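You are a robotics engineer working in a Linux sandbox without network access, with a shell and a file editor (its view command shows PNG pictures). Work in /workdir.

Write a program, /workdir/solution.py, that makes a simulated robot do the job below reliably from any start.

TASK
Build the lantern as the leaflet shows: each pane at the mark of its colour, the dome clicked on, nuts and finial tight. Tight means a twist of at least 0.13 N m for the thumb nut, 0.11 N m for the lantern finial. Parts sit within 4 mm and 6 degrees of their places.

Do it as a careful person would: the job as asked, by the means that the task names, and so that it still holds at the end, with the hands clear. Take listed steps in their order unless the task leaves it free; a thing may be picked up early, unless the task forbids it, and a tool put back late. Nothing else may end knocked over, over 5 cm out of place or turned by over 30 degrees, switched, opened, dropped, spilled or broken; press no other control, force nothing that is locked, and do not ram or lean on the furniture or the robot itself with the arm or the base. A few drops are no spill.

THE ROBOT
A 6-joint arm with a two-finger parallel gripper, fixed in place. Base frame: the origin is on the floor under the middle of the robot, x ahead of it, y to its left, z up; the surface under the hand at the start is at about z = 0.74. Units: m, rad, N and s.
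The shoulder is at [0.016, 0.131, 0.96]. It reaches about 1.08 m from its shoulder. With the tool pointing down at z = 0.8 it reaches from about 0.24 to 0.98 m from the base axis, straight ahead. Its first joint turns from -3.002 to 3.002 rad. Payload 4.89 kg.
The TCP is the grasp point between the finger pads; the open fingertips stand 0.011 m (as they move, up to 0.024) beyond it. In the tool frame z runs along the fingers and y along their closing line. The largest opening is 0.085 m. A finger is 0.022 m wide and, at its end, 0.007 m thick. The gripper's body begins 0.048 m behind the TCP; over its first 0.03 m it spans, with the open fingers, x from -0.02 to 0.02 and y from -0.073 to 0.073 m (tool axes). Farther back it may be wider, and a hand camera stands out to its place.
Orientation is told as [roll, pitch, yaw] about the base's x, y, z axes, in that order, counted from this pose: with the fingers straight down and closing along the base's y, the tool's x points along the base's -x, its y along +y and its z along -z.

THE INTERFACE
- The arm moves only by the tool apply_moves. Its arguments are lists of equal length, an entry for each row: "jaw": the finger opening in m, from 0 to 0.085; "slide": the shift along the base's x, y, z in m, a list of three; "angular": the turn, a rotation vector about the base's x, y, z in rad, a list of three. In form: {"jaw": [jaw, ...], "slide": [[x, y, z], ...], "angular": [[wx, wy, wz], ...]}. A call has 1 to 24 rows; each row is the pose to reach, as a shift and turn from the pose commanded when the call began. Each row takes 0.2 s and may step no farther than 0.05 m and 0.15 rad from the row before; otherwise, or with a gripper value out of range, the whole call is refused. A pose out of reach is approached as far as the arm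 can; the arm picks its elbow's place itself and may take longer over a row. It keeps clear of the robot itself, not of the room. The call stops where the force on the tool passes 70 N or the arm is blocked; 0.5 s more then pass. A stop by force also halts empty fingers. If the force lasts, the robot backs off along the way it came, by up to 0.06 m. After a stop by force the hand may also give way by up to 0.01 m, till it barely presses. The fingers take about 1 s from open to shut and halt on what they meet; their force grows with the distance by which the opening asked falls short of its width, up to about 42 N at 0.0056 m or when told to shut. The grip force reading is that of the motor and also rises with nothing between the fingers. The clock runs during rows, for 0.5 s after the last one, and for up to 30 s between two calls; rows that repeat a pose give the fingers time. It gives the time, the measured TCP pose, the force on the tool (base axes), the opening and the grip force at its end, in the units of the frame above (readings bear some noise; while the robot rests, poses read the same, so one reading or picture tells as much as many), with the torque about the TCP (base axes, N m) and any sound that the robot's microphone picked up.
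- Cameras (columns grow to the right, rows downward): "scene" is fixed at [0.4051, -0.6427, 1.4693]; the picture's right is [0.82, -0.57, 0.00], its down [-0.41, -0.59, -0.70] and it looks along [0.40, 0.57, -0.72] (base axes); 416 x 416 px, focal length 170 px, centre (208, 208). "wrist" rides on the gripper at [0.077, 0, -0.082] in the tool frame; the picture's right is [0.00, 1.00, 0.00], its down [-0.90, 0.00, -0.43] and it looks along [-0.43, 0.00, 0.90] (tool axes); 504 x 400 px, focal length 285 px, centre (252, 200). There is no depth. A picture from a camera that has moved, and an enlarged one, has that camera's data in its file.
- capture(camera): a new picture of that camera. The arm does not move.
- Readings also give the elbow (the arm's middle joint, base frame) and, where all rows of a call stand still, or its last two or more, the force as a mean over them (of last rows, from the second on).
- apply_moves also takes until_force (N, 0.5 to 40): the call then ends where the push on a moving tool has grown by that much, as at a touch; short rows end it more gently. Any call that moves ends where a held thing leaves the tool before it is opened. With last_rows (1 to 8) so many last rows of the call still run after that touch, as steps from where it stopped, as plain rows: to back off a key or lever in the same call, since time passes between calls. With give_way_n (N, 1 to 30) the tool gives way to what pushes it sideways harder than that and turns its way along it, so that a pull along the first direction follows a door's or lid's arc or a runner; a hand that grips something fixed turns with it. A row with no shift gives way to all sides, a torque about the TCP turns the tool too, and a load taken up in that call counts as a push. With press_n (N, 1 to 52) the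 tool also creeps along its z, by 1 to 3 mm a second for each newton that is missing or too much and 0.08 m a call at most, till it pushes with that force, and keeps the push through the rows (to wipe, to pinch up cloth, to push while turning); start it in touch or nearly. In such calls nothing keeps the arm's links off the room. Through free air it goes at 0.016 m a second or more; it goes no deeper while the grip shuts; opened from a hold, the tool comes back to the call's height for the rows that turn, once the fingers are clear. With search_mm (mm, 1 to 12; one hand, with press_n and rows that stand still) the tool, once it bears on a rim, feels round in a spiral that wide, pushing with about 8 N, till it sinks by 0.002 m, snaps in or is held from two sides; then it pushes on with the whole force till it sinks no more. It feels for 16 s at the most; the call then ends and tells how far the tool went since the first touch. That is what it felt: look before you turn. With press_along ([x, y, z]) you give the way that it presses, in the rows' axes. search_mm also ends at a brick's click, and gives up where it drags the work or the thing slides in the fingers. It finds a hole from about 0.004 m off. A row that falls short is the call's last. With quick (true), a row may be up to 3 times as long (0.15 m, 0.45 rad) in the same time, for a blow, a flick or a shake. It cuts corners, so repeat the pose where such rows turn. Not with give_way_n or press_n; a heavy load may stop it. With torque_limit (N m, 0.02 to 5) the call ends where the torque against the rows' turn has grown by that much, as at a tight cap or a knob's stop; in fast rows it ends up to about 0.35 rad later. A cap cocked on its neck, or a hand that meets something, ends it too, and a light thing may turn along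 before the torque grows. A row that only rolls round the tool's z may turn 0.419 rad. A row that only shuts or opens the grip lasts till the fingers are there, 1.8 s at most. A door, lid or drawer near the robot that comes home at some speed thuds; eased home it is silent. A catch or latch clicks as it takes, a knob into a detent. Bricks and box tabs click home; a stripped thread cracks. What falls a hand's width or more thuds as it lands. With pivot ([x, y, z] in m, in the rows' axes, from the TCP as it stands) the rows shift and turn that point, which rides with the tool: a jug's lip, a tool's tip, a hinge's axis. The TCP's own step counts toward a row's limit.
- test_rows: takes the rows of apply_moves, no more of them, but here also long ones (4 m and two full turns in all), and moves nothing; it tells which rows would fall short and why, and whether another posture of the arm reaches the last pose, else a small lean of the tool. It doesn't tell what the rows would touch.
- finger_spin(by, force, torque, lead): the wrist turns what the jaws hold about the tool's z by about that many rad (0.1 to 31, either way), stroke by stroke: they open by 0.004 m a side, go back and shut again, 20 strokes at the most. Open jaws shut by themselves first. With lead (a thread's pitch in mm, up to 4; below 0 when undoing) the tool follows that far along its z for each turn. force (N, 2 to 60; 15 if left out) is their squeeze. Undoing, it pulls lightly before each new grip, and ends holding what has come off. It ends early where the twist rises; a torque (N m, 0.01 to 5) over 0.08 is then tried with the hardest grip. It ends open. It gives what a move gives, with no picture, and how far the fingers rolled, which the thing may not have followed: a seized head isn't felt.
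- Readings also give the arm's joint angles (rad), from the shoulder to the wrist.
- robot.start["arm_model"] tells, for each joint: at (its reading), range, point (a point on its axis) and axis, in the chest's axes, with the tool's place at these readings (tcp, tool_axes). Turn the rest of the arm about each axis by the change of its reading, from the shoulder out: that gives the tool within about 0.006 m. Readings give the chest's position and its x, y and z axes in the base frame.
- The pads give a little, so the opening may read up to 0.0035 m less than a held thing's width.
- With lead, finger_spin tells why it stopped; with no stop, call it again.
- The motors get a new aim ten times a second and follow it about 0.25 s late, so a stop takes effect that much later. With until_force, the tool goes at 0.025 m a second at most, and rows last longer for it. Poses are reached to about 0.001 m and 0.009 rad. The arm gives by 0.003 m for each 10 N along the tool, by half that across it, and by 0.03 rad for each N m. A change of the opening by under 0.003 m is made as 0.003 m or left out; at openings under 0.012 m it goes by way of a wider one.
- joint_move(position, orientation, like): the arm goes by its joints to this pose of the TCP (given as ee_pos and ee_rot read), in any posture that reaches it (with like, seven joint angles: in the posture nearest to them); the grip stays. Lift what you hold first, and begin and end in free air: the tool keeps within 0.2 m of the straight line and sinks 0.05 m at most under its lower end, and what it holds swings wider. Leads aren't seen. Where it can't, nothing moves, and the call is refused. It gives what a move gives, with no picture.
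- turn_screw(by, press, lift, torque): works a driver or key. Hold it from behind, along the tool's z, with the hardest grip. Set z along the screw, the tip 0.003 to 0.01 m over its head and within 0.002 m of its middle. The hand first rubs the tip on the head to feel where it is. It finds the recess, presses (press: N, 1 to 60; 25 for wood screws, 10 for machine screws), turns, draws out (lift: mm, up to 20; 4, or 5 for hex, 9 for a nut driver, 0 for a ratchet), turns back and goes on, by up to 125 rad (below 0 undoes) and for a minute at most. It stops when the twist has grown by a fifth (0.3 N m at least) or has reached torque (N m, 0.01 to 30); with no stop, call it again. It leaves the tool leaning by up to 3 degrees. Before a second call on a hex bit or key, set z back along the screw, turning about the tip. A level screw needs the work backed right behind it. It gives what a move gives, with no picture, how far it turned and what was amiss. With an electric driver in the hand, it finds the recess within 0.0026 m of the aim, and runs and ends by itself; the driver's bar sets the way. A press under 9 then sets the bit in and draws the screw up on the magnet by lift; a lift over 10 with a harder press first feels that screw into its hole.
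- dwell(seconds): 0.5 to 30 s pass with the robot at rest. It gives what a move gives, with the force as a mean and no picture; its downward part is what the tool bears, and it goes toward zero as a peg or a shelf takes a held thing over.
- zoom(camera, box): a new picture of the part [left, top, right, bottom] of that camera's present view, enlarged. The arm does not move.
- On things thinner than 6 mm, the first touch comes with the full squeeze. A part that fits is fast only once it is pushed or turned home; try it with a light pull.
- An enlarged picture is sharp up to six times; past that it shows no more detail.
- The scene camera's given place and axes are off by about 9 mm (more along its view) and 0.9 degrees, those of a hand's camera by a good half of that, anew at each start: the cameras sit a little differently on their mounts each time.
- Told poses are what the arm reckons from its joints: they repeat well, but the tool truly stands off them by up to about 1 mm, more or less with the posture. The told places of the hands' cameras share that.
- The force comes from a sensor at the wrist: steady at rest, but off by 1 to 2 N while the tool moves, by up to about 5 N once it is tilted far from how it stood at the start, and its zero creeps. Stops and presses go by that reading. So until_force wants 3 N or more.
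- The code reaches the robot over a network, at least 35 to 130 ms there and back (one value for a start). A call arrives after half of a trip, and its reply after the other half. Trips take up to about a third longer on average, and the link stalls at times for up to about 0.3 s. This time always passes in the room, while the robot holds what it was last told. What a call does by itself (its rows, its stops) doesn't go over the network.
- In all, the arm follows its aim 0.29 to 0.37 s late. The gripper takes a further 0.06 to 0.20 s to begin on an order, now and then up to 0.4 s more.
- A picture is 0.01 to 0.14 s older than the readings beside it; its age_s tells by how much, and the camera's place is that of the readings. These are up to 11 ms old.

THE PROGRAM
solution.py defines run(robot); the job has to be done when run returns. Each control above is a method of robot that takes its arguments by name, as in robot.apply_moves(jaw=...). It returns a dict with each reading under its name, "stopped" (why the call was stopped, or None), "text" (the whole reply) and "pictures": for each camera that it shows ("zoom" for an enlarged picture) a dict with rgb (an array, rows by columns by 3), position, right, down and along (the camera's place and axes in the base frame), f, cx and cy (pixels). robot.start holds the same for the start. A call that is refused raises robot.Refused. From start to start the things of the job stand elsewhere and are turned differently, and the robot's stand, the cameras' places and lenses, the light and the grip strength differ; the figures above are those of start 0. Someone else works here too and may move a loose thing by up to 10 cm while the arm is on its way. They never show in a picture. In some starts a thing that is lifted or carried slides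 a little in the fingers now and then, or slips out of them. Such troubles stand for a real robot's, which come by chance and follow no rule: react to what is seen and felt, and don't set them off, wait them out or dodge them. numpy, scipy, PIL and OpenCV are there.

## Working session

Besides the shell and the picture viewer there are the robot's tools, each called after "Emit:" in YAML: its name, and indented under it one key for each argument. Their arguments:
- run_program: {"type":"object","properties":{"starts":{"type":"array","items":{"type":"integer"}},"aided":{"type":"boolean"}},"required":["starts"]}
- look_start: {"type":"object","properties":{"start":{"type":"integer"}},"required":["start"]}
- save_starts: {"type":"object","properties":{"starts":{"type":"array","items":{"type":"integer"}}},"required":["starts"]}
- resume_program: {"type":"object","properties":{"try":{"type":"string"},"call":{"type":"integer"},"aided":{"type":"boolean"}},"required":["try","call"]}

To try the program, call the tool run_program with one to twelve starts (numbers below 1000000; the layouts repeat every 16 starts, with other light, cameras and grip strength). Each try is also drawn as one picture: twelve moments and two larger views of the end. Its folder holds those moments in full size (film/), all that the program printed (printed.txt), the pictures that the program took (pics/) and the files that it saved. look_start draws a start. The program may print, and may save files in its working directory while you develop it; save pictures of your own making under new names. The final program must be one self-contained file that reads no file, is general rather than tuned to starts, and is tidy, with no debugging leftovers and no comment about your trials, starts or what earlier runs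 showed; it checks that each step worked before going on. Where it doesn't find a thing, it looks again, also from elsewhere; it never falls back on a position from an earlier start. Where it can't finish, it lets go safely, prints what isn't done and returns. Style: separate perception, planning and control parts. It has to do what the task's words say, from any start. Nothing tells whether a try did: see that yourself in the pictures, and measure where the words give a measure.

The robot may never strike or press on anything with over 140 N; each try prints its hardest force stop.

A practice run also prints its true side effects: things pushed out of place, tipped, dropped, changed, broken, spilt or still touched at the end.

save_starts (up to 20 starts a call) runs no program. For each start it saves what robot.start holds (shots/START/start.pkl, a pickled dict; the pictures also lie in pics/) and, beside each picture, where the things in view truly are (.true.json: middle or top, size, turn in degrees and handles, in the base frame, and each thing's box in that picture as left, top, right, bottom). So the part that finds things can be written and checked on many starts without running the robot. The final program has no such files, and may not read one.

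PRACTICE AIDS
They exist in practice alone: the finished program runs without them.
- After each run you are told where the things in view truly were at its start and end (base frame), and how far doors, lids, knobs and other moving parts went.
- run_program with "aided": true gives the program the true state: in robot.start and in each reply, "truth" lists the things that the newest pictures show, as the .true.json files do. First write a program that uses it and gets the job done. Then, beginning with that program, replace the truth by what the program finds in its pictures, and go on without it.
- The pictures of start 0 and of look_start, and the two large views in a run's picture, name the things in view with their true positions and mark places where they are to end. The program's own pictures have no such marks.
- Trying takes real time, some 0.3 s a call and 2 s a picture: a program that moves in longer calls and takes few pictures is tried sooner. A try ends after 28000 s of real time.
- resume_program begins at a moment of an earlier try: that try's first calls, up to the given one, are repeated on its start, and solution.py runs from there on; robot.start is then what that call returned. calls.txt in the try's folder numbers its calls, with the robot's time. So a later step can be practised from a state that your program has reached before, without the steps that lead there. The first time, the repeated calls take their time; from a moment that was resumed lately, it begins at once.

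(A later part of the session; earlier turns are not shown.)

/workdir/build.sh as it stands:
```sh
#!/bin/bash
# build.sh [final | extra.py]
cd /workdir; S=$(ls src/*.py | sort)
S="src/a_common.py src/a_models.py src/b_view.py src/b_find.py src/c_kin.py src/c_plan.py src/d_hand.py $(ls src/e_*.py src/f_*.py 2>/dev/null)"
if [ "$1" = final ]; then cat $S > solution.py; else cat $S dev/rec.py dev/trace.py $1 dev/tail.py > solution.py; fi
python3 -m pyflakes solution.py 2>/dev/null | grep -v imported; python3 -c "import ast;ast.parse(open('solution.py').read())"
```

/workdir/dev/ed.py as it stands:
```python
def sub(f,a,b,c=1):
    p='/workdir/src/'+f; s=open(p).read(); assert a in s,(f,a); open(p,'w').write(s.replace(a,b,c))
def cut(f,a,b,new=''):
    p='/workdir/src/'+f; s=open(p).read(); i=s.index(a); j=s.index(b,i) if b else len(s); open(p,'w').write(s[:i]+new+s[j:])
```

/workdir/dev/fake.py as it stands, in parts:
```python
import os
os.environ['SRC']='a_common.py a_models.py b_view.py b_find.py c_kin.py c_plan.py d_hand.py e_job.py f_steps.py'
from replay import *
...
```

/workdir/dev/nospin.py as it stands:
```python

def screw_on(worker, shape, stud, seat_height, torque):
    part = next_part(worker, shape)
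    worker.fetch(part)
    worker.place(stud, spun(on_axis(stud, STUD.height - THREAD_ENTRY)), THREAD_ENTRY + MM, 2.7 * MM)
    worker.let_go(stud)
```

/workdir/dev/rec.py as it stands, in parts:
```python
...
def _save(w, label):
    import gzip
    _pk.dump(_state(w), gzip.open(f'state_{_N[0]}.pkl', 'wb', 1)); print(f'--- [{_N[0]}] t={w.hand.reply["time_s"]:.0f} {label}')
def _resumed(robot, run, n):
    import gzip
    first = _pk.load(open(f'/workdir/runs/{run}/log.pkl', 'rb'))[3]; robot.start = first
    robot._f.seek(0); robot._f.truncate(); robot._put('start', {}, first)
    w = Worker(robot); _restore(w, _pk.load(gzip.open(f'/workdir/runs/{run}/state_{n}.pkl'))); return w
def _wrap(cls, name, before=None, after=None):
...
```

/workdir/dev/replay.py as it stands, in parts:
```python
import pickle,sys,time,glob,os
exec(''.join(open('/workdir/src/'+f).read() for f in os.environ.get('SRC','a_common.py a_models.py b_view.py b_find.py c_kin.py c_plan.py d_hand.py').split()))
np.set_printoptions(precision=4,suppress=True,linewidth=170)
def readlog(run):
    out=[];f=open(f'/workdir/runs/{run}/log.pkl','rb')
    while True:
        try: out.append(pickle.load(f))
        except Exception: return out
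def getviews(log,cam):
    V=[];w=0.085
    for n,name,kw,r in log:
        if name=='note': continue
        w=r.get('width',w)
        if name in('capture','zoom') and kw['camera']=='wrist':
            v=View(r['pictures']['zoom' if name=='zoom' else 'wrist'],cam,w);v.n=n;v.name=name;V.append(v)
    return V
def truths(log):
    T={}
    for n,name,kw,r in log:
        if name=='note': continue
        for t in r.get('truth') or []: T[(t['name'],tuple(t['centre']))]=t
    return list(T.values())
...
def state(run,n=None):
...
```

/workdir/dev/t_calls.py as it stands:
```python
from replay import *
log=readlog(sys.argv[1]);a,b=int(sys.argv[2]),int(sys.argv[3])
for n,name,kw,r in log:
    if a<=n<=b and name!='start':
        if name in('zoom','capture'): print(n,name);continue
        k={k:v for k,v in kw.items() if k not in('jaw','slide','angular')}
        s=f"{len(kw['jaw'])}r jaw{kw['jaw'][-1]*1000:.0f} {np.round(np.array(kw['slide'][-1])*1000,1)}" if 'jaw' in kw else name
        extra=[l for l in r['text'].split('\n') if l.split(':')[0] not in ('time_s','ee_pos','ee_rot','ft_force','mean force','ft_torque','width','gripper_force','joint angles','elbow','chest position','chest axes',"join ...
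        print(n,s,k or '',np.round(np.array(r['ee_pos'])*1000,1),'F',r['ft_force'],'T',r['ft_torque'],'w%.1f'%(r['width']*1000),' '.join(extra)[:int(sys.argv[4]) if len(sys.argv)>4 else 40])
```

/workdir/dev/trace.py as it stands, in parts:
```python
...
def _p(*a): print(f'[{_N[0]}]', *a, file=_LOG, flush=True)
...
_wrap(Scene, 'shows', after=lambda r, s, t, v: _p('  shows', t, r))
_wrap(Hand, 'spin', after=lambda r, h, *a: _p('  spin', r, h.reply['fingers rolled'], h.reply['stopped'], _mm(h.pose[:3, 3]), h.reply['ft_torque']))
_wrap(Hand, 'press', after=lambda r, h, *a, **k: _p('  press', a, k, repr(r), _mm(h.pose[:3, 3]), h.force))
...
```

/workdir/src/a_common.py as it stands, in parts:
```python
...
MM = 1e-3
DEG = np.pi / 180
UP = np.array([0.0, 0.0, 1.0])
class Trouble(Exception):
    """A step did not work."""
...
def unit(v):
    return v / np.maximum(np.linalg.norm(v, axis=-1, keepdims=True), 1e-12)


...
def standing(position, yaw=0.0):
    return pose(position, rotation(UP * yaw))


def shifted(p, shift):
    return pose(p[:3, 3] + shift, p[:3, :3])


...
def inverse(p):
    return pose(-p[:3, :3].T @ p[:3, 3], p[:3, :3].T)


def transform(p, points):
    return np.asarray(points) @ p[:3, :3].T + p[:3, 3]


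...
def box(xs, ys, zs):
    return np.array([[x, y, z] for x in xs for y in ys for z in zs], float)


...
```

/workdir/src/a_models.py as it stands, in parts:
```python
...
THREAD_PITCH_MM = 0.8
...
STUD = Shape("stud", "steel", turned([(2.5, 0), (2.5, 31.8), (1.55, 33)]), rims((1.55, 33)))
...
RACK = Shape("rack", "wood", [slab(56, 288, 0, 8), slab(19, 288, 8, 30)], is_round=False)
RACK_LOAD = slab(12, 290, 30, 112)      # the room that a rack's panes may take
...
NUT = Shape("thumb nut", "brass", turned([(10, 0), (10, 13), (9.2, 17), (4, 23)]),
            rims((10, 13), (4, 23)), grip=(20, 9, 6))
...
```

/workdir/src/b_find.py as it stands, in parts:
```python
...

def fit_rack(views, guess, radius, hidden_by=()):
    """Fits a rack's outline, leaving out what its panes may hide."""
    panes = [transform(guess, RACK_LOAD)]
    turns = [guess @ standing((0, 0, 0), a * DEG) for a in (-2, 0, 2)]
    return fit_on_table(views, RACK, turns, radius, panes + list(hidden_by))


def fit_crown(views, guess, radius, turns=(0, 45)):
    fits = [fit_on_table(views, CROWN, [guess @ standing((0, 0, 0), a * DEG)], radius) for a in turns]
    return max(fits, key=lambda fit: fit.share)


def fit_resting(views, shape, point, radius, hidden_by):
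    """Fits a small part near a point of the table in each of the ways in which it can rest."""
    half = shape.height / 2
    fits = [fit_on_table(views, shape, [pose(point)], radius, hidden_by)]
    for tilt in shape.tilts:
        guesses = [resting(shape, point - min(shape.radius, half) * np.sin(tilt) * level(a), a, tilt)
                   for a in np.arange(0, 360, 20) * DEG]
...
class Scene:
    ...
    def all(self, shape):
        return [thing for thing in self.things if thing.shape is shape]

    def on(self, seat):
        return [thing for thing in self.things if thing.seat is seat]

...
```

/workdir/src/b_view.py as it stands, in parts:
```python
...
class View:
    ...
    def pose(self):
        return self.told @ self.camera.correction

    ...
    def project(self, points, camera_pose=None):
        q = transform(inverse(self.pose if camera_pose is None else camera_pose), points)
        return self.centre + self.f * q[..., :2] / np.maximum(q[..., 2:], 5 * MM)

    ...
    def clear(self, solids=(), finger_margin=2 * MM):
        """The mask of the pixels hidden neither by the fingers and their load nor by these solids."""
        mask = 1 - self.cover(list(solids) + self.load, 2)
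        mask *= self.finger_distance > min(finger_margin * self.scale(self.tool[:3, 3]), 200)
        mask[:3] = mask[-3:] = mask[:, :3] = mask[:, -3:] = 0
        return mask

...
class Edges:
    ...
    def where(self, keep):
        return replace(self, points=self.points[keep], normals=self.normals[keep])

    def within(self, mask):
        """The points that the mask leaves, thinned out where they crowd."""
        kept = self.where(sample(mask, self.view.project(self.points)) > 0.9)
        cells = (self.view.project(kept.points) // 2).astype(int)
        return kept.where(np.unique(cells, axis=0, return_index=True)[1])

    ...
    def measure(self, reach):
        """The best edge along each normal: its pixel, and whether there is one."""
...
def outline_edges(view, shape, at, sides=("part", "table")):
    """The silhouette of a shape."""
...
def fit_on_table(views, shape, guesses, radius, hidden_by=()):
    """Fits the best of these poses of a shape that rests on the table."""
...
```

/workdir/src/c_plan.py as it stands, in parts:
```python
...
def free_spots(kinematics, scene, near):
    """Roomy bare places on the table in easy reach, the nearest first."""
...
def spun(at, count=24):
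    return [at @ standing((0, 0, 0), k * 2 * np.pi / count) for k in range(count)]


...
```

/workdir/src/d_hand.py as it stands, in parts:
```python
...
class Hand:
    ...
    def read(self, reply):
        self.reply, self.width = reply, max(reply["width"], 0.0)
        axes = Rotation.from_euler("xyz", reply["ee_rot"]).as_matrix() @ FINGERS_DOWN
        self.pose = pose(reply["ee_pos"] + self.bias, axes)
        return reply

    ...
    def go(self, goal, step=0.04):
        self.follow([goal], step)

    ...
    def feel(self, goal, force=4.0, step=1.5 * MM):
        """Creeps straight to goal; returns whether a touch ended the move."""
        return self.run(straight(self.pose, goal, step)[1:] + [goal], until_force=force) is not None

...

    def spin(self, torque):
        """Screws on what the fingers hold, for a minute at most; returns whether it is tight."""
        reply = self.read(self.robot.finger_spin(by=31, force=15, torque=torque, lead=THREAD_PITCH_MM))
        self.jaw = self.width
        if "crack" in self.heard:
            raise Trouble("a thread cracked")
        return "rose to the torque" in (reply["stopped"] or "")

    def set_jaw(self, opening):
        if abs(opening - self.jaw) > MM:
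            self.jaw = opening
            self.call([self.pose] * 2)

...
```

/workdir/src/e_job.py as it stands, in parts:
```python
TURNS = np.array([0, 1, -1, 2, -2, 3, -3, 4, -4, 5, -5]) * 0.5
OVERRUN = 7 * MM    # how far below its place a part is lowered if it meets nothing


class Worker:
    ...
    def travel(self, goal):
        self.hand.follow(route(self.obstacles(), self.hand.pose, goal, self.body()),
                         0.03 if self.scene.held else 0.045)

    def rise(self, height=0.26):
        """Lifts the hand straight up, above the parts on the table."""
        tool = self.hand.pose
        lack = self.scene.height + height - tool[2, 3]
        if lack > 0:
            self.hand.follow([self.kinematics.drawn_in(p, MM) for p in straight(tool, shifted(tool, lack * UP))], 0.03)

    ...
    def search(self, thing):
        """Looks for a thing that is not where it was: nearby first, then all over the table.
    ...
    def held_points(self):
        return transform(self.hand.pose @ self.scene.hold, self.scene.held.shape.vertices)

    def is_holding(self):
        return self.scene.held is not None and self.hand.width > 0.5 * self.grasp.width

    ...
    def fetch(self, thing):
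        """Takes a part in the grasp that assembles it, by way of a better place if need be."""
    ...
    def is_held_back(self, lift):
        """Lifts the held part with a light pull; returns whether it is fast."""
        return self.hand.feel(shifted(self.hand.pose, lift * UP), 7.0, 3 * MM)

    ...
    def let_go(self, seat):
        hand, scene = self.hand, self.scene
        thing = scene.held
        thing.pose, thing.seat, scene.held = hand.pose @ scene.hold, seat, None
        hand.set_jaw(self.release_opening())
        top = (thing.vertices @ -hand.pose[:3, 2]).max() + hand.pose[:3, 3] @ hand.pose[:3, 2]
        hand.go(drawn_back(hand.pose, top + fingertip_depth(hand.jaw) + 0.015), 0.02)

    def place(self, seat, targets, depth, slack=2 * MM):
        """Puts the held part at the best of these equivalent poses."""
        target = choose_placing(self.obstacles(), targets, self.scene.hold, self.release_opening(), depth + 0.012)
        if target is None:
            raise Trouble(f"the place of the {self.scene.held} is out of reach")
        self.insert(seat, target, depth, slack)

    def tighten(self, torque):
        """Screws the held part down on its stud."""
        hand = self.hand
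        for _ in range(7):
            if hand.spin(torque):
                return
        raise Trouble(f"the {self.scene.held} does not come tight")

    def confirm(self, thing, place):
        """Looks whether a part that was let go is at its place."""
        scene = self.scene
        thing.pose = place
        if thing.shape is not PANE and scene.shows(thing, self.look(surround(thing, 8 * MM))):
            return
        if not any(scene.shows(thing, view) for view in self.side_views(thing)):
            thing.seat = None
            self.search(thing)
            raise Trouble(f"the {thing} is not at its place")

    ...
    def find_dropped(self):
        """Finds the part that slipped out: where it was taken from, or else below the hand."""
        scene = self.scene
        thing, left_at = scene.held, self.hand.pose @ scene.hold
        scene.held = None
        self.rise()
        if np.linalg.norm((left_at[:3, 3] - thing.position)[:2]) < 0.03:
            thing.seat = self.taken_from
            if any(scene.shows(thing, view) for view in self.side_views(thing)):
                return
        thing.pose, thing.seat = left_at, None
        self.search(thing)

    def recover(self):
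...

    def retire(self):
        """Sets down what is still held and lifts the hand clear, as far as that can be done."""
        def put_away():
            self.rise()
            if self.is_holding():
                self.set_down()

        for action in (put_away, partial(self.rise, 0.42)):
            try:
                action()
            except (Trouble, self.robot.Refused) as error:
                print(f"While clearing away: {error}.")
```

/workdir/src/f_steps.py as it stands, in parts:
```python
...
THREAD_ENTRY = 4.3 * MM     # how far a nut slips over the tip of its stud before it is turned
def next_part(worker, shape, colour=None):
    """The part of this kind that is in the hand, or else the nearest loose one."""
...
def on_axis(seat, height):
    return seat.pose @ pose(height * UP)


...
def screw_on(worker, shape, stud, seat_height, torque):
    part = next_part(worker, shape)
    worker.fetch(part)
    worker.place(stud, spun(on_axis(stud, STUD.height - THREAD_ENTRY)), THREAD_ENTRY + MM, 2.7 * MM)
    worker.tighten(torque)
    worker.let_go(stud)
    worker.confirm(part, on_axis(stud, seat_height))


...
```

View /workdir/dev/v.png

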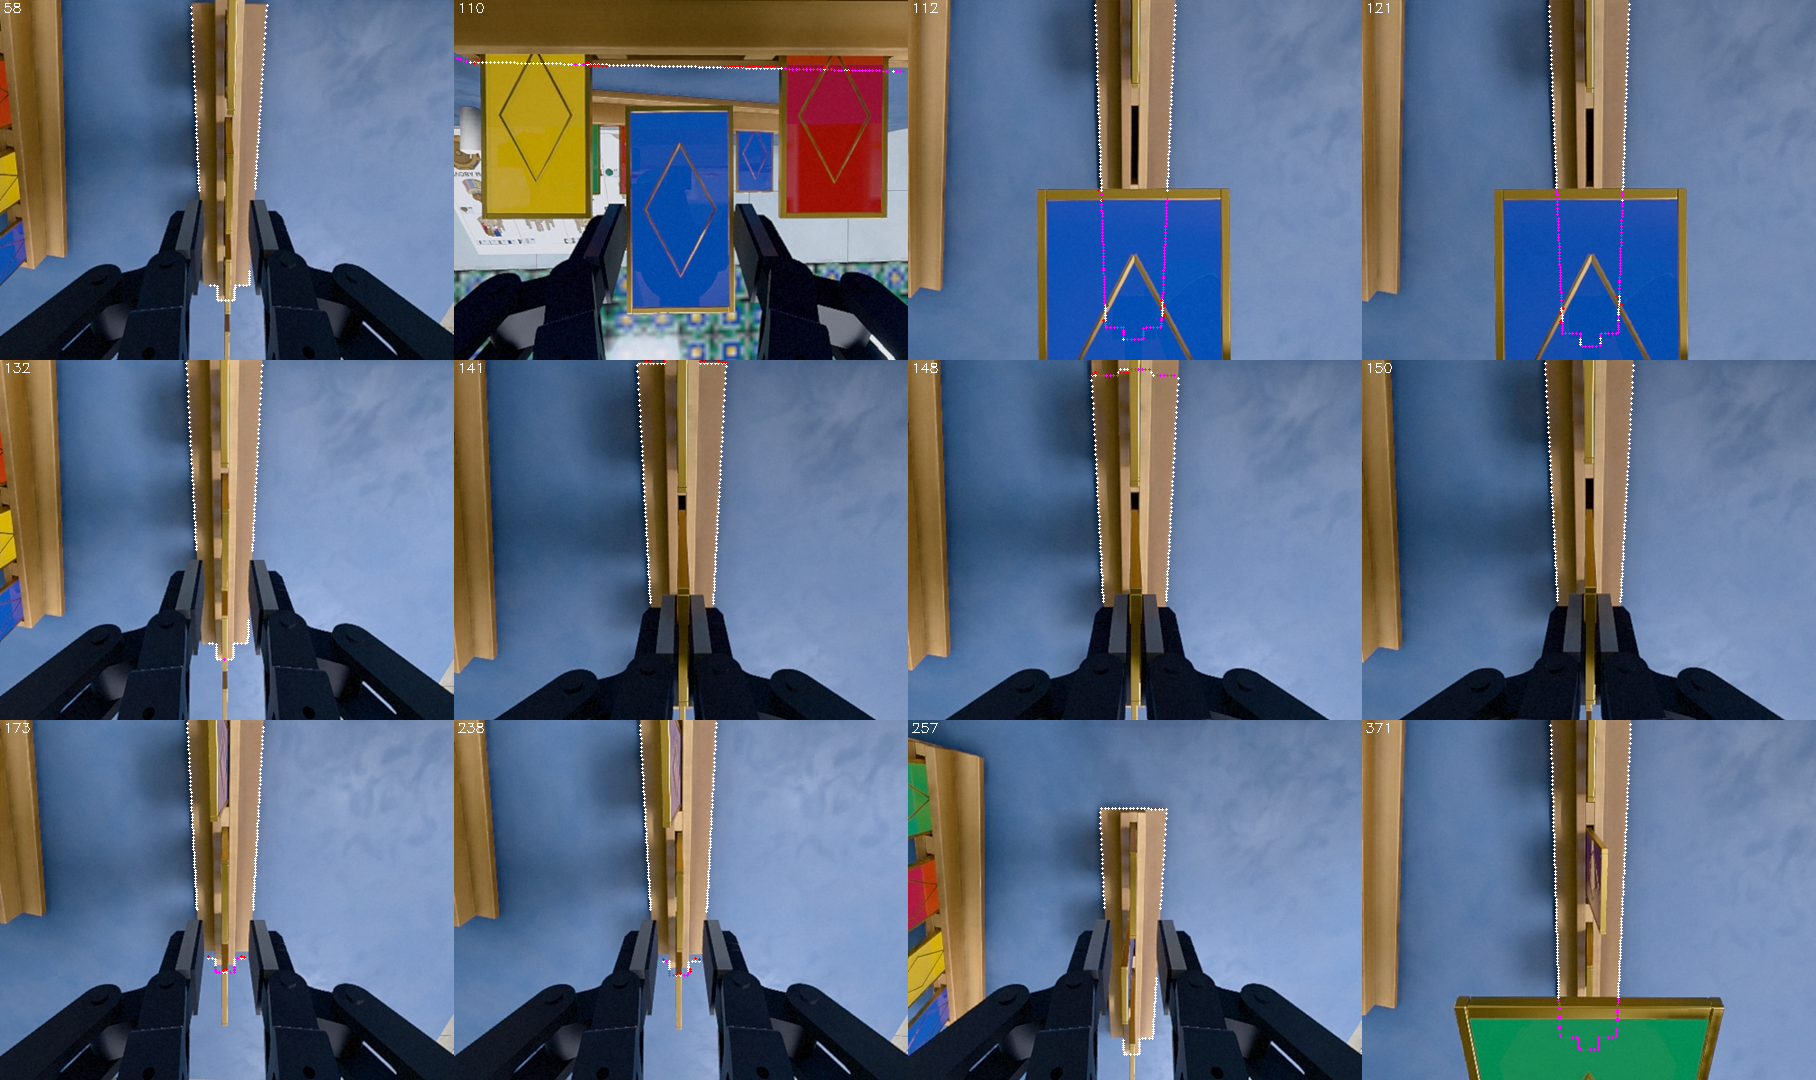

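```bash
cd /workdir/dev && python3 - <<'EOF'
from ed import *
cut('b_find.py','def fit_rack(','def fit_crown(','''def fit_rack(views, guess, radius, hidden_by=()):
    """Fits a rack's outline, leaving out what its panes may hide. Unless one of its ends shows,
    its place along its length stays as it was."""
    hidden_by = [transform(guess, RACK_LOAD), *hidden_by]
    turns = [guess @ standing((0, 0, 0), a * DEG) for a in (-2, 0, 2)]
    fit = fit_on_table(views, RACK, turns, radius, hidden_by)
    lengthwise, on_ends = fit.pose[:3, 1], 0
    for view in views:
        edges = outline_edges(view, RACK, fit.pose).within(view.clear(hidden_by))
        ahead = unit(view.project(edges.points + MM * lengthwise) - view.project(edges.points))
        ends = edges.where(abs((ahead * edges.normals).sum(axis=1)) > 0.7)
        on_ends += ends.measure(1.0)[1].sum() if len(ends.points) else 0
    if on_ends < 6:
        fit.pose = shifted(fit.pose, lengthwise * (lengthwise @ (guess - fit.pose)[:3, 3]))
    return fit


''')
EOF
cat > t21.py <<'EOF'
from replay import *
run='034_start62';log=readlog(run);cam,sc=state(run,55)
V={v.n:v for v in getviews(log,cam)}
T=[t for t in truths(log) if 'pane holder' in t['name']]
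print([(t['centre'],t['yaw']) for t in T])
rack=min(sc.all(RACK),key=lambda r:np.linalg.norm(r.position-[0.17,0.67,0.74]));print(rack.position,rack.yaw/DEG)
for n in [58,112,121,132,141,148,150,173,222,228,238,247,257,259,295,306,314,321,331,371]:
    v=V[n]
    if n in (112,121,222,228,295,371): v.load=[transform(v.tool,box((-.03,.03),(-.03,.03),(0.0,.05)))]
    out=[]
    for d in (0,3,-3):
        g=rack.pose@pose([0.001,d*MM,0])
        f=fit_rack([v],g,4*MM);out.append(((inverse(rack.pose)@f.pose)[:2,3]*1e3).round(1).tolist()+[round(f.share,2)])
    print(n,out)
EOF
python3 t21.py
```

```text
[([0.17, 0.669, 0.755], -42.0), ([0.325, 0.771, 0.755], -55.0), ([0.169, 0.67, 0.755], -42.0), ([0.169, 0.669, 0.755], -42.0)]
[0.171  0.6695 0.7376] 47.98177485331113
58 [[-1.5, 0.3, 1.0], [-1.5, 3.0, 1.0], [-1.5, -3.0, 1.0]]
112 [[-2.0, 0.0, 0.72], [-2.0, 3.0, 0.72], [-2.0, -3.0, 0.72]]
121 [[-1.8, 0.0, 0.71], [-1.8, 3.0, 0.71], [-1.8, -3.0, 0.71]]
132 [[-1.3, 0.0, 1.0], [-1.3, 3.0, 1.0], [-1.3, -3.0, 1.0]]
141 [[-1.4, 0.0, 1.0], [-1.4, 3.0, 1.0], [-1.4, -3.0, 1.0]]
148 [[-1.2, 0.0, 1.0], [-1.2, 3.0, 0.9], [-1.2, -3.0, 1.0]]
150 [[-1.5, 0.0, 1.0], [-1.5, 3.0, 1.0], [-1.5, -3.0, 1.0]]
173 [[-1.4, 0.0, 1.0], [-1.3, 3.0, 1.0], [-1.4, -3.0, 1.0]]
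222 [[-2.0, 0.0, 0.71], [-2.0, 3.0, 0.71], [-2.0, -3.0, 0.7]]
228 [[-2.0, 0.0, 0.7], [-2.0, 3.0, 0.71], [-2.0, -3.0, 0.71]]
238 [[-1.7, 0.0, 1.0], [-1.7, 3.0, 1.0], [-1.7, -3.0, 0.95]]
247 [[-1.6, 0.0, 1.0], [-1.6, 3.0, 1.0], [-1.6, -3.0, 1.0]]
257 [[-1.7, 2.1, 1.0], [-1.8, 1.8, 1.0], [-1.7, 2.1, 1.0]]
259 [[-2.2, 2.7, 0.92], [-2.2, 1.3, 0.94], [-2.2, 1.2, 0.92]]
295 [[-2.4, 0.0, 0.7], [-2.4, 3.0, 0.71], [-2.4, -3.0, 0.71]]
306 [[-2.1, 2.4, 0.98], [-2.1, 1.8, 0.95], [-2.1, 2.5, 0.98]]
314 [[-1.9, 1.2, 0.97], [-1.9, 1.2, 0.97], [-1.9, 1.1, 0.96]]
321 [[-1.8, 1.9, 0.96], [-1.9, 1.8, 1.0], [-2.0, 1.1, 0.95]]
331 [[-1.6, 0.7, 1.0], [-1.6, 0.7, 1.0], [-1.6, -3.0, 0.95]]
371 [[-2.7, 0.0, 1.0], [-2.7, 3.0, 1.0], [-2.7, -3.0, 1.0]]
```

```bash
cd /workdir/dev && python3 t_calls.py 034_start62 364 386 330
```

```text
364 2r jaw0 [0. 0. 0.]  [233.8 667.7 770.7] F [0.2, 0.0, 0.2] T [0.0, -0.01, 0.03] w52.0 
365 5r jaw0 [ 0.  0. 15.]  [233.8 667.7 785.5] F [0.2, 0.3, -1.3] T [-0.05, 0.0, 0.0] w52.0 
366 24r jaw0 [-103.5   51.8  129.4]  [130.1 718.9 915.2] F [0.8, 1.9, 1.7] T [-0.32, 0.33, -0.1] w52.0 
367 12r jaw0 [-45.1  16.9 -60.3]  [ 85.  736.3 854.9] F [0.8, 3.4, 2.2] T [-0.37, 0.43, -0.28] w52.0 
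368 zoom
369 24r jaw0 [102.2 -83.6 205. ]  [ 187.1  652.8 1060.6] F [0.3, 1.0, -0.8] T [-0.15, 0.04, 0.02] w52.0 
370 2r jaw0 [ 2.  -0.5  0.4]  [ 189.1  652.6 1060.1] F [0.4, 0.7, -1.0] T [-0.1, 0.04, 0.03] w52.0 
371 zoom
372 24r jaw0 [ -96.2   73.7 -199. ]  [ 92.8 726.2 861.2] F [0.8, 2.8, 2.5] T [-0.39, 0.46, -0.22] w52.0 
373 2r jaw0 [ 1.3 -0.6 -6.6]  [ 92.9 725.6 859.5] F [-1.5, 6.3, 13.0] T [-0.45, 0.12, -0.24] w52.0 
374 zoom
375 8r jaw0 [  0.    0.  137.7]  [ 94.2 725.5 992.5] F [0.9, 3.3, 1.4] T [-0.28, 0.37, -0.26] w52.0 
376 8r jaw0 [  -0.2   -0.2 -138.2]  [ 93.9 725.1 859.3] F [1.2, 3.5, 15.1] T [-0.53, 0.07, -0.19] w52.0 
377 zoom
378 8r jaw0 [  0.    0.  137.5]  [ 94.  725.4 991.6] F [0.8, 3.2, 1.6] T [-0.3, 0.37, -0.28] w52.0 
379 8r jaw0 [  -0.1   -0.3 -137.7]  [ 93.7 724.2 859.8] F [0.1, 4.2, 15.6] T [-0.55, 0.07, -0.25] w52.0 
380 zoom
381 24r jaw0 [103.  -82.2 200.1]  [ 197.   642.5 1054.1] F [0.2, 0.7, -1.2] T [-0.11, 0.02, 0.03] w52.0 
382 2r jaw0 [ 0.9 -1.2  6.2]  [ 197.8  641.3 1060.4] F [0.4, 0.6, -1.3] T [-0.07, 0.05, 0.02] w52.0 
383 zoom
384 24r jaw0 [-104.7   84.8 -196.7]  [ 93.  726.6 863.7] F [1.0, 3.2, 2.3] T [-0.37, 0.45, -0.23] w52.0 
385 3r jaw0 [  0.7  -1.3 -21.5]  [ 92.6 725.2 858.1] F [-1.4, 6.0, 41.4] T [-0.91, -0.59, -0.12] w52.0 
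386 13r jaw0 [  0.    0.  299.9]  [  93.7  725.  1142.4] F [0.7, 3.4, 1.3] T [-0.27, 0.36, -0.31] w52.0 
```

```bash
cd /workdir && grep -h "spin" runs/*/trace.txt | cut -c1-260 | sort | uniq | head -30; ls runs | head -40 | tr '\n' ' '
```

```text
[329]   spin False 19.722 None [305.3 484.4 897.3] [0.06, -0.05, 0.0]
[330]   spin False 15.708 None [305.5 484.6 896.5] [0.0, -0.12, -0.01]
[331]   spin True 2.478 the twist at the wrist rose to the torque asked for [305.3 484.6 896.9] [0.04, -0.07, 0.0]
[352]   spin False 18.85 None [339.5 375.2 897.5] [-0.01, -0.01, 0.01]
[353]   spin False 15.708 None [338.9 374.3 895.4] [0.04, -0.04, 0.0]
[354]   spin True 2.339 the twist at the wrist rose to the torque asked for [339.2 373.8 895.1] [0.01, -0.01, 0.0]
[375]   spin False 20.071 None [449.4 408.7 897.1] [0.03, -0.06, 0.0]
[376]   spin False 15.708 None [449.3 408.4 895. ] [0.02, -0.06, 0.01]
[377]   spin True 2.339 the twist at the wrist rose to the torque asked for [449.2 408.3 894.8] [0.03, 0.0, 0.0]
[398]   spin False 19.024 None [415.  518.2 895.8] [0.02, -0.01, 0.01]
[399]   spin False 15.708 None [414.5 518.  893.9] [0.05, -0.02, 0.0]
[400]   spin True 3.159 the twist at the wrist rose to the torque asked for [414.7 518.1 894. ] [0.04, 0.04, 0.0]
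[479]   spin False 18.326 None [ 376.2  447.3 1017.8] [-0.02, 0.0, 0.01]
[480]   spin False 15.708 None [ 376.3  447.2 1016.5] [-0.02, -0.07, 0.0]
[481]   spin True 3.962 the twist at the wrist rose to the torque asked for [ 376.4  446.8 1016.8] [-0.02, -0.08, 0.0]
[563]   spin False 18.326 None [ 636.8  384.1 1014.4] [0.1, -0.19, 0.01]
[564]   spin False 15.708 None [ 636.   383.2 1012.9] [0.05, -0.12, 0.02]
[565]   spin True 4.119 the twist at the wrist rose to the torque asked for [ 636.2  384.6 1012.3] [0.05, -0.14, 0.01]
002_start1 003_start3 004_start3 005_start3 006_start3 006_start5 006_start8 007_start3 008_start0 008_start11 008_start12 008_start15 008_start2 008_start4 008_start7 008_start9 009_start0 010_start17 010_start19 010_start26 010_start28 010_start31 011_start4 012_start4 013_start4 014_start4 015_start4 016_start4 017_start4 018_start4 019_start4 020_start4 021_start4 022_start2 022_start20 023_start16 023_start17 023_start19 023_start26 023_start27 
```

```bash
cd /workdir/dev && python3 - <<'EOF'
from ed import *
cut('d_hand.py','    def spin(self, torque):','    def set_jaw(','''    def spin(self, way, torque):
        """Screws what the fingers hold on (way 1) or off (way -1), for a minute at most. Returns how
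        far the fingers rolled and whether the twist reached that torque."""
        reply = self.read(self.robot.finger_spin(by=31 * way, force=15, torque=torque, lead=way * THREAD_PITCH_MM))
        self.jaw = self.width
        if "crack" in self.heard:
            raise Trouble("a thread cracked")
        return abs(reply["fingers rolled"]), "rose to the torque" in (reply["stopped"] or "")

''')
cut('e_job.py','    def tighten(self, torque):','    def confirm(','''    def tighten(self, stud, torque):
        """Screws the held part down. One that binds early or never takes is taken off again."""
        part, total = self.scene.held, 0.0
        for _ in range(7):
            rolled, is_tight = self.hand.spin(1, torque)
            total += rolled
            if is_tight:
                break
        if not is_tight or total < LEAST_TURN:
            self.unscrew(stud, 1.5 * torque)
            raise Trouble(f"the {part} does not screw down")

    def unscrew(self, stud, torque):
        """Takes a part off its stud, or leaves it there if it stays fast."""
        for _ in range(3):
            self.hand.spin(-1, torque)
            self.hand.set_jaw(0.0)
            if not self.is_held_back(0.015):
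                return
        self.let_go(stud)

''')
sub('e_job.py','''OVERRUN = 7 * MM    # how far below its place a part is lowered if it meets nothing
''','''OVERRUN = 7 * MM    # how far below its place a part is lowered if it meets nothing
LEAST_TURN = 15     # a nut that comes tight in fewer radians is cocked on its thread
''')
sub('f_steps.py','worker.tighten(torque)','worker.tighten(stud, torque)')
sub('e_job.py','''        thing.pose, thing.seat = left_at, None
        self.search(thing)
''','''        thing.pose, thing.seat = pose(np.r_[left_at[:2, 3], scene.height]), None
        self.search(thing)
''')
cut('e_job.py','    def retire(self):',None,'''    def lay_down(self):
        """Lowers the held part onto a free spot, however it is turned, and lets go."""
        hand, points = self.hand, self.held_points()
        spot = free_spots(self.kinematics, self.scene, hand.pose[:3, 3])[0]
        lowest = np.r_[points.mean(axis=0)[:2], points[:, 2].min()]
        self.travel(shifted(hand.pose, spot + 0.03 * UP - lowest))
        hand.feel(shifted(hand.pose, -0.05 * UP))
        self.let_go(None)

    def retire(self):
        """Sets down what is still held and lifts the hand clear, as far as that can be done."""
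        for action in (self.recover, self.rise, self.lay_down, partial(self.rise, 0.42)):
            try:
                if action != self.lay_down or self.is_holding():
                    action()
            except (Trouble, self.robot.Refused) as error:
                print(f"While clearing away: {error}.")


''')
EOF
sed -i "s/_wrap(Hand, 'spin', after=lambda r, h, \*a: _p('  spin', r, h.reply\['fingers rolled'\], /_wrap(Hand, 'spin', after=lambda r, h, *a: _p('  spin', r[1], r[0], h.width, /" trace.py; grep -n spin trace.py; grep -- '---' ../runs/032_start62/trace.txt | tail -12; tail -5 ../src/e_job.py | cat -A | tail -5
```

```text
35:_wrap(Hand, 'spin', after=lambda r, h, *a: _p('  spin', r[1], r[0], h.width, h.reply['stopped'], _mm(h.pose[:3, 3]), h.reply['ft_torque']))
[191] --- t=341 [(7, 'pane 5')]
[213] --- t=383 [(8, 'pane 6')]
[235] --- t=427 [(9, 'pane 7')]
[255] --- t=466 [(10, 'pane 8')]
[287] --- t=524 [(11, 'crown')]
[308] --- t=555 [(12, 'thumb nut 1')]
[335] --- t=598 [(13, 'thumb nut 2')]
[357] --- t=634 [(14, 'thumb nut 3')]
[376] --- t=665 [(15, 'thumb nut 4')]
[395] --- t=696 [(16, 'dome')]
[420] --- t=736 [(17, 'bead')]
[442] --- t=772 [(18, 'finial')]
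                    action()$
            except (Trouble, self.robot.Refused) as error:$
                print(f"While clearing away: {error}.")$
$
$
```

```bash
cd /workdir/dev && python3 - <<'EOF'
from ed import *
cut('e_job.py','    def retire(self):',None,'''    def retire(self):
        """Lets go of what is still held and lifts the hand clear, as far as that can be done."""
        def put_away():
            if self.is_holding():
                self.rise()
                self.lay_down()

        for action in (self.recover, put_away, partial(self.rise, 0.42)):
            try:
                action()
            except (Trouble, self.robot.Refused) as error:
                print(f"While clearing away: {error}.")


''')
EOF
cat > x2.py <<'EOF'

def run(robot):
    worker = _resumed(robot, '032_start62', 308); scene = worker.scene; hand = worker.hand
    stud = [thing for thing in scene.on(scene.cage) if thing.shape is STUD][0]
    part = next_part(worker, NUT); worker.fetch(part)
    worker.place(stud, spun(on_axis(stud, STUD.height - THREAD_ENTRY)), THREAD_ENTRY + MM, 2.7 * MM)
    hand.spin(1, 0.2); _p(hand.reply['text'])
    _wrap(Hand, 'spin', after=lambda r, h, *a: _p(h.reply['text'][:600]))
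    _wrap(Worker, 'is_held_back', after=lambda r, w, *a: _p('held back', r, w.hand.force, w.hand.width))
    worker.unscrew(stud, 0.3)
    _p('holding', worker.is_holding())
    worker.rise(); worker.lay_down(); worker.rise()
    hand.set_jaw(0.028)
    try: hand.spin(1, 0.2)
    except robot.Refused as e: _p('REFUSED', e)
    _save(worker, 'end')
EOF
cd .. && ./build.sh dev/x2.py
```

```text
(no output)
```

Emit:
resume_program:
  try: "032_start62"
  call: 308
  aided: true

```text
start 62: the program ran to its end; ended at 757 s after 33 calls; force stops 0; side effects: none; picture: runs/035_start62/film.png
truly, at the start (base frame, m): lantern cage middle [0.385, 0.463, 0.807], turned -42.0 degrees; lantern pane middle [0.09, 0.742, 0.798], turned 48.0 degrees; lantern pane middle [0.143, 0.694, 0.798], turned 48.0 degrees; lantern pane middle [0.197, 0.645, 0.798], turned 48.0 degrees; lantern pane middle [0.25, 0.597, 0.798], turned 48.0 degrees; lantern pane middle [0.263, 0.86, 0.798], turned 35.0 degrees; lantern pane middle [0.304, 0.801, 0.798], turned 35.0 degrees; lantern pane middle [0.345, 0.742, 0.798], turned 35.0 degrees; lantern pane middle [0.386, 0.682, 0.798], turned 35.0 degrees; candle holder middle [0.562, 0.567, 0.774], turned 29.0 degrees; short candle middle [0.532, 0.617, 0.769], turned -153.0 degrees; lantern crown middle [0.501, 0.253, 0.75], turned 17.0 degrees; lantern dome middle [0.76, 0.425, 0.804], turned 122.0 degrees; pane holder middle [0.17, 0.669, 0.755], turned -42.0 degrees
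truly, at the end (base frame, m): lantern cage middle [0.385, 0.463, 0.807], turned -42.0 degrees; lantern pane middle [0.331, 0.514, 0.81], turned -42.0 degrees; lantern pane middle [0.39, 0.389, 0.81], turned -87.0 degrees; lantern pane middle [0.336, 0.408, 0.81], turned -132.0 degrees; lantern pane middle [0.441, 0.414, 0.81], turned -42.0 degrees; lantern crown middle [0.385, 0.462, 0.872], turned 48.0 degrees; thumb nut middle [0.179, 0.435, 0.751], turned 153.0 degrees; lantern dome middle [0.76, 0.425, 0.804], turned 122.0 degrees; pane holder middle [0.17, 0.669, 0.755], turned -42.0 degrees; pane holder middle [0.325, 0.771, 0.755], turned -55.0 degrees
```

```bash
cd /workdir; cat runs/035_start62/trace.txt | cut -c1-400
```

```text
[308]   grasp thumb nut [0.563 0.07  0.738] lean 0 w 20
[311]   refit thumb nut [-0.7  0.4  0. ] r[0. 0. 0.] 0.96 359
[318]   hold thumb nut [-0.4 -0.3  0. ] r[-0.  -0.1  0. ] 0.94 351 w20.0
[318]      true-held [-1.2  0.4 -2.7] tilt 0 yaw 42.0
[322]   refit stud [ 0.2 -0.1  0. ] r[0. 0. 0.] 0.98 59
[324]   hold thumb nut [-0.1 -0.  -0. ] r[-0.  -0.1 -0. ] 0.98 365 w20.0
[324]      true-held [-1.4  0.7 -2. ] tilt 1 yaw 41.7
[326]   lower 0.9 [ 0.1 -0.1 -0.2]
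[327]   spin False 18.151 0.0301 None [306.9 489.7 894.4] [-0.06, 0.03, 0.02]
[327] time_s: 648.0
ee_pos: [0.309, 0.4905, 0.8956]
ee_rot: [0.014, 0.005, -1.861]
ft_force: [0.3, 0.4, 0.3]
mean force: [0.3, 0.39, 0.16]
ft_torque: [-0.06, 0.03, 0.02]
width: 0.0301
gripper_force: 0.1
joint angles: [0.86, 0.276, 0.0, 1.929, 2.215, 1.581, 2.721]
elbow: [0.13, 0.0919, 1.3691]
chest position: [0.0, -0.0002, 0.9601]
chest axes: [[1.0, 0.0, 0.0], [0.0, 1.0, 0.0], [0.0, 0.0, 1.0]]
fingers rolled: 18.151
strokes: 7
[328]   spin False 17.977 0.0307 None [307.2 489.5 897.2] [-0.11, 0.01, 0.01]
[328] time_s: 714.8
ee_pos: [0.3093, 0.4903, 0.8984]
ee_rot: [-0.01, 0.01, -2.738]
ft_force: [0.2, 0.8, -0.2]
mean force: [0.26, 0.73, -0.29]
ft_torque: [-0.11, 0.01, 0.01]
width: 0.0307
gripper_force: 0.0
joint angles: [0.852, 0.269, 0.0, 1.932, 2.215, 1.566, -2.693]
elbow: [0.1291, 0.09, 1.3701]
chest position: [0.0, -0.0002, 0.9601]
chest axes: [[1.0, 0.0, 0.0], [0.0, 1.0, 0.0], [0.0, 0.0, 1.0]]
fingers rolled: -17.977
strokes: 6
[330] held back True [-0.4 -1.2 -0.1] 0.02
[331]   spin False 3.142 0.02 it has come off its thread and is still held [306.7 488.8 902.6] [-0.08, 0.06, 0.01]
[331] time_s: 734.3
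ee_pos: [0.3088, 0.4896, 0.9038]
ee_rot: [-0.012, 0.009, -2.74]
ft_force: [0.5, 0.7, -1.0]
ft_torque: [-0.08, 0.06, 0.01]
width: 0.02
gripper_force: 36.4
joint angles: [0.85, 0.258, 0.0, 1.927, 2.199, 1.564, -2.691]
elbow: [0.126, 0.0862, 1.371]
chest position: [0.0, -0.0002, 0.9601]
chest axes: [[1.0, 0.0, 0.0], [0.0, 1.0, 0.0], [0.0, 0.0, 1.0]]
fingers rolled: -3.142
strokes: 2
stopped: it has come off its thread and is still held
[333] held back False [ 0.1  0.2 -0.2] 0.02
[333] holding True
[341]   spin False 0.0 0.0 the jaws are shut, and hold nothing [176.4 432.9 998.1] [-0.09, 0.02, 0.01]
[341] time_s: 757.2
ee_pos: [0.1785, 0.4337, 0.9993]
ee_rot: [-0.012, 0.009, -2.742]
ft_force: [0.2, 0.8, -0.4]
mean force: [0.18, 0.77, -0.39]
ft_torque: [-0.09, 0.02, 0.01]
width: 0.0
gripper_force: 29.0
joint angles: [0.998, -0.093, 0.0, 2.039, 1.96, 1.566, -2.543]
elbow: [0.0328, -0.029, 1.383]
chest position: [0.0, -0.0002, 0.9601]
chest axes: [[1.0, 0.0, 0.0], [0.0, 1.0, 0.0], [0.0, 0.0, 1.0]]
fingers rolled: 0.0
strokes: 0
stopped: the jaws are shut, and hold nothing
[341] --- t=757 end
[341] END
```

```bash
cd /workdir/dev && python3 - <<'EOF'
from ed import *
sub('e_job.py','''            if is_tight:
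                break
        if not is_tight''','''            if is_tight or not self.is_holding():
                break
        if not is_tight''')
EOF
cd .. && ./build.sh dev/nospin.py; df -h /workdir | tail -1; du -sh runs
```

```text
/dev/vda        252G  4.5G   77G   6% /
3.0G	runs
```

Emit:
run_program:
  starts: [70,71,79,65,69,72]
  aided: true

```text
start 70: the program ran to its end; ended at 968 s after 519 calls; force stops 0; side effects: none; picture: runs/036_start70/film.png
truly, at the start (base frame, m): lantern cage middle [0.52, 0.344, 0.807], turned -174.0 degrees; lantern pane middle [0.502, 0.742, 0.798], turned -13.0 degrees; lantern pane middle [0.486, 0.671, 0.798], turned -13.0 degrees; lantern pane middle [0.469, 0.601, 0.798], turned -13.0 degrees; lantern pane middle [0.453, 0.531, 0.798], turned -13.0 degrees; lantern pane middle [0.661, 0.776, 0.798], turned -8.0 degrees; lantern pane middle [0.65, 0.705, 0.798], turned -8.0 degrees; lantern pane middle [0.64, 0.634, 0.798], turned -8.0 degrees; lantern pane middle [0.629, 0.563, 0.798], turned -8.0 degrees; candle holder middle [0.767, 0.527, 0.774], turned -44.0 degrees; short candle middle [0.864, 0.432, 0.769], turned 18.0 degrees; lantern crown middle [0.631, 0.137, 0.75], turned -88.0 degrees; lantern bead middle [0.793, -0.004, 0.752], turned -42.0 degrees; thumb nut middle [0.468, 0.1, 0.751], turned -39.0 degrees; thumb nut middle [0.665, -0.071, 0.751], turned -36.0 degrees; thumb nut middle [0.671, -0.001, 0.751], turned 39.0 degrees
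truly, at the end (base frame, m): lantern cage middle [0.52, 0.344, 0.807], turned -174.0 degrees; lantern pane middle [0.446, 0.336, 0.81], turned 6.0 degrees; lantern pane middle [0.462, 0.391, 0.81], turned -39.0 degrees; lantern pane middle [0.512, 0.418, 0.81], turned -84.0 degrees; lantern crown middle [0.52, 0.344, 0.872], turned -85.0 degrees; lantern bead middle [0.521, 0.344, 0.974], turned -20.0 degrees; thumb nut middle [0.448, 0.306, 0.882], turned -18.0 degrees; thumb nut middle [0.558, 0.273, 0.882], turned -31.0 degrees; thumb nut middle [0.591, 0.382, 0.882], turned -120.0 degrees; thumb nut middle [0.482, 0.416, 0.882], turned 27.0 degrees; lantern dome middle [0.52, 0.344, 0.931], turned -80.0 degrees; lantern finial middle [0.52, 0.344, 1.009], turned -143.0 degrees

start 71: the program ran to its end; ended at 798 s after 453 calls; force stops 0; side effects: none; picture: runs/036_start71/film.png
truly, at the start (base frame, m): lantern cage middle [0.61, 0.025, 0.807], turned -177.0 degrees; lantern pane middle [0.619, 0.437, 0.798], turned -19.0 degrees; lantern pane middle [0.596, 0.369, 0.798], turned -19.0 degrees; lantern pane middle [0.572, 0.301, 0.798], turned -19.0 degrees; lantern pane middle [0.549, 0.233, 0.798], turned -19.0 degrees; lantern pane middle [0.734, 0.471, 0.798], turned -2.0 degrees; lantern pane middle [0.732, 0.399, 0.798], turned -2.0 degrees; lantern pane middle [0.73, 0.327, 0.798], turned -2.0 degrees; lantern pane middle [0.728, 0.255, 0.798], turned -2.0 degrees; candle holder middle [0.781, 0.159, 0.774], turned -162.0 degrees; short candle middle [0.781, -0.433, 0.769], turned 125.0 degrees; lantern crown middle [0.667, -0.194, 0.75], turned -84.0 degrees; lantern bead middle [0.853, 0.029, 0.752], turned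 44.0 degrees; thumb nut middle [0.572, -0.352, 0.751], turned -83.0 degrees; thumb nut middle [0.698, -0.36, 0.751], turned -76.0 degrees; thumb nut middle [0.523, -0.373, 0.751], turned 103.0 degrees
truly, at the end (base frame, m): lantern cage middle [0.61, 0.025, 0.807], turned -177.0 degrees; lantern pane middle [0.613, -0.05, 0.81], turned -87.0 degrees; lantern pane middle [0.559, -0.03, 0.81], turned -132.0 degrees; lantern crown middle [0.611, 0.025, 0.872], turned -87.0 degrees; lantern bead middle [0.611, 0.025, 0.974], turned 48.0 degrees; thumb nut middle [0.683, 0.059, 0.882], turned 11.0 degrees; thumb nut middle [0.537, -0.01, 0.882], turned -33.0 degrees; thumb nut middle [0.645, -0.049, 0.882], turned -72.0 degrees; thumb nut middle [0.575, 0.098, 0.882], turned -147.0 degrees; lantern dome middle [0.611, 0.025, 0.931], turned -96.0 degrees; lantern finial middle [0.611, 0.025, 1.009], turned 78.0 degrees

start 79: the program ran to its end; ended at 1037 s after 577 calls; force stops 0; side effects: none; picture: runs/036_start79/film.png
truly, at the start (base frame, m): lantern cage middle [0.761, 0.45, 0.807], turned 90.0 degrees; lantern pane middle [0.52, 0.819, 0.798], turned 18.0 degrees; lantern pane middle [0.541, 0.75, 0.798], turned 18.0 degrees; lantern pane middle [0.563, 0.681, 0.798], turned 18.0 degrees; lantern pane middle [0.585, 0.613, 0.798], turned 18.0 degrees; lantern pane middle [0.716, 0.69, 0.798], turned -8.0 degrees; lantern pane middle [0.706, 0.618, 0.798], turned -8.0 degrees; short candle middle [0.76, 0.321, 0.769], turned 37.0 degrees; lantern crown middle [0.48, 0.339, 0.75], turned 37.0 degrees; lantern bead middle [0.802, 0.077, 0.752], turned 111.0 degrees; thumb nut middle [0.53, 0.027, 0.751], turned -143.0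 degrees; thumb nut middle [0.739, 0.166, 0.751], turned -80.0 degrees; lantern dome middle [0.883, 0.217, 0.804], turned -5.0 degrees
truly, at the end (base frame, m): lantern cage middle [0.734, 0.434, 0.807], turned 91.0 degrees; lantern pane middle [0.682, 0.381, 0.81], turned -134.0 degrees; lantern pane middle [0.66, 0.432, 0.81], turned 1.0 degrees; lantern pane middle [0.735, 0.36, 0.81], turned -89.0 degrees; lantern crown middle [0.734, 0.435, 0.872], turned -89.0 degrees; lantern bead middle [0.735, 0.435, 0.974], turned 160.0 degrees; thumb nut middle [0.702, 0.509, 0.882], turned -6.0 degrees; thumb nut middle [0.66, 0.402, 0.882], turned 165.0 degrees; thumb nut middle [0.808, 0.467, 0.882], turned 150.0 degrees; thumb nut middle [0.767, 0.36, 0.882], turned -129.0 degrees; lantern dome middle [0.734, 0.435, 0.931], turned 11.0 degrees; lantern finial middle [0.734, 0.435, 1.009], turned 75.0 degrees

start 65: the program ran to its end; ended at 970 s after 523 calls; force stops 0; side effects: none; picture: runs/036_start65/film.png
truly, at the start (base frame, m): lantern cage middle [0.618, 0.35, 0.807], turned -111.0 degrees; lantern pane middle [0.526, 0.76, 0.798], turned 15.0 degrees; lantern pane middle [0.544, 0.69, 0.798], turned 15.0 degrees; lantern pane middle [0.563, 0.621, 0.798], turned 15.0 degrees; lantern pane middle [0.581, 0.551, 0.798], turned 15.0 degrees; lantern pane middle [0.746, 0.769, 0.798], turned -9.0 degrees; lantern pane middle [0.724, 0.627, 0.798], turned -9.0 degrees; lantern pane middle [0.713, 0.555, 0.798], turned -9.0 degrees; candle holder middle [0.812, 0.513, 0.774], turned 178.0 degrees; short candle middle [0.798, 0.36, 0.769], turned -22.0 degrees; lantern crown middle [0.615, 0.116, 0.75], turned -86.0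 degrees; lantern bead middle [0.652, -0.14, 0.752], turned 62.0 degrees; thumb nut middle [0.456, -0.07, 0.751], turned -158.0 degrees; thumb nut middle [0.53, -0.143, 0.751], turned 174.0 degrees; lantern dome middle [0.819, 0.079, 0.804], turned -82.0 degrees; lantern finial middle [0.7, -0.023, 0.752], turned 161.0 degrees
truly, at the end (base frame, m): lantern cage middle [0.617, 0.35, 0.807], turned -110.0 degrees; lantern pane middle [0.648, 0.282, 0.81], turned -65.0 degrees; lantern pane middle [0.55, 0.319, 0.81], turned -155.0 degrees; lantern pane middle [0.59, 0.28, 0.81], turned -110.0 degrees; lantern crown middle [0.617, 0.351, 0.872], turned -110.0 degrees; lantern bead middle [0.617, 0.351, 0.975], turned 117.0 degrees; thumb nut middle [0.614, 0.431, 0.882], turned 137.0 degrees; thumb nut middle [0.536, 0.347, 0.882], turned 78.0 degrees; thumb nut middle [0.62, 0.269, 0.882], turned 167.0 degrees; thumb nut middle [0.698, 0.353, 0.882], turned -152.0 degrees; lantern dome middle [0.617, 0.351, 0.932], turned -57.0 degrees; lantern finial middle [0.617, 0.351, 1.01], turned 94.0 degrees

start 69: the program ran to its end; ended at 880 s after 460 calls; force stops 0; side effects: none; picture: runs/036_start69/film.png
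truly, at the start (base frame, m): lantern cage middle [0.597, 0.104, 0.807], turned -11.0 degrees; lantern pane middle [0.565, 0.486, 0.798], turned 8.0 degrees; lantern pane middle [0.576, 0.415, 0.798], turned 8.0 degrees; lantern pane middle [0.586, 0.343, 0.798], turned 8.0 degrees; lantern pane middle [0.597, 0.272, 0.798], turned 8.0 degrees; lantern pane middle [0.814, 0.538, 0.798], turned -10.0 degrees; lantern pane middle [0.802, 0.467, 0.798], turned -10.0 degrees; lantern pane middle [0.79, 0.396, 0.798], turned -10.0 degrees; lantern pane middle [0.777, 0.325, 0.798], turned -10.0 degrees; candle holder middle [0.753, 0.202, 0.774], turned 154.0 degrees; short candle middle [0.666, -0.032, 0.769], turned -162.0 degrees; lantern crown middle [0.494, -0.129, 0.75], turned -102.0 degrees; lantern bead middle [0.757, -0.379, 0.752], turned -124.0 degrees; thumb nut middle [0.638, -0.128, 0.751], turned -123.0 degrees; thumb nut middle [0.618, -0.318, 0.751], turned 134.0 degrees; thumb nut middle [0.644, -0.215, 0.751], turned -166.0 degrees
truly, at the end (base frame, m): lantern cage middle [0.597, 0.103, 0.807], turned -11.0 degrees; lantern pane middle [0.524, 0.117, 0.81], turned -11.0 degrees; lantern pane middle [0.555, 0.166, 0.81], turned -56.0 degrees; lantern pane middle [0.61, 0.176, 0.81], turned -101.0 degrees; lantern crown middle [0.597, 0.104, 0.872], turned 79.0 degrees; lantern bead middle [0.597, 0.104, 0.974], turned -74.0 degrees; thumb nut middle [0.517, 0.087, 0.882], turned 120.0 degrees; thumb nut middle [0.58, 0.183, 0.882], turned -57.0 degrees; thumb nut middle [0.676, 0.12, 0.882], turned -147.0 degrees; thumb nut middle [0.613, 0.024, 0.882], turned 98.0 degrees; lantern dome middle [0.597, 0.104, 0.931], turned -92.0 degrees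; lantern finial middle [0.597, 0.104, 1.009], turned -175.0 degrees

start 72: the program ran to its end; ended at 856 s after 459 calls; force stops 1, the hardest at 70 N; side effects: none; picture: runs/036_start72/film.png
truly, at the start (base frame, m): lantern cage middle [0.734, 0.321, 0.807], turned -88.0 degrees; lantern pane middle [0.569, 0.581, 0.798], turned -15.0 degrees; lantern pane middle [0.551, 0.512, 0.798], turned -15.0 degrees; lantern pane middle [0.532, 0.442, 0.798], turned -15.0 degrees; lantern pane middle [0.514, 0.372, 0.798], turned -15.0 degrees; lantern pane middle [0.74, 0.635, 0.798], turned -19.0 degrees; lantern pane middle [0.717, 0.567, 0.798], turned -19.0 degrees; lantern pane middle [0.694, 0.499, 0.798], turned -19.0 degrees; candle holder middle [0.879, 0.294, 0.774], turned 83.0 degrees; short candle middle [0.609, 0.219, 0.769], turned -4.0 degrees; lantern crown middle [0.715, 0.069, 0.75], turned -33.0 degrees; lantern bead middle [0.947, 0.153, 0.752], turned 123.0 degrees; lantern dome middle [0.959, 0.02, 0.804], turned -83.0 degrees; pane holder middle [0.542, 0.477, 0.755], turned -105.0 degrees
truly, at the end (base frame, m): lantern cage middle [0.733, 0.321, 0.807], turned -88.0 degrees; lantern pane middle [0.683, 0.266, 0.81], turned -133.0 degrees; lantern pane middle [0.659, 0.318, 0.81], turned 2.0 degrees; lantern pane middle [0.737, 0.247, 0.81], turned -88.0 degrees; lantern crown middle [0.734, 0.321, 0.872], turned -178.0 degrees; lantern dome middle [0.734, 0.321, 0.931], turned -65.0 degrees; lantern finial middle [0.627, -0.279, 0.748], turned 163.0 degrees
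Stopped: there is no clear way. Not done: finial.
```

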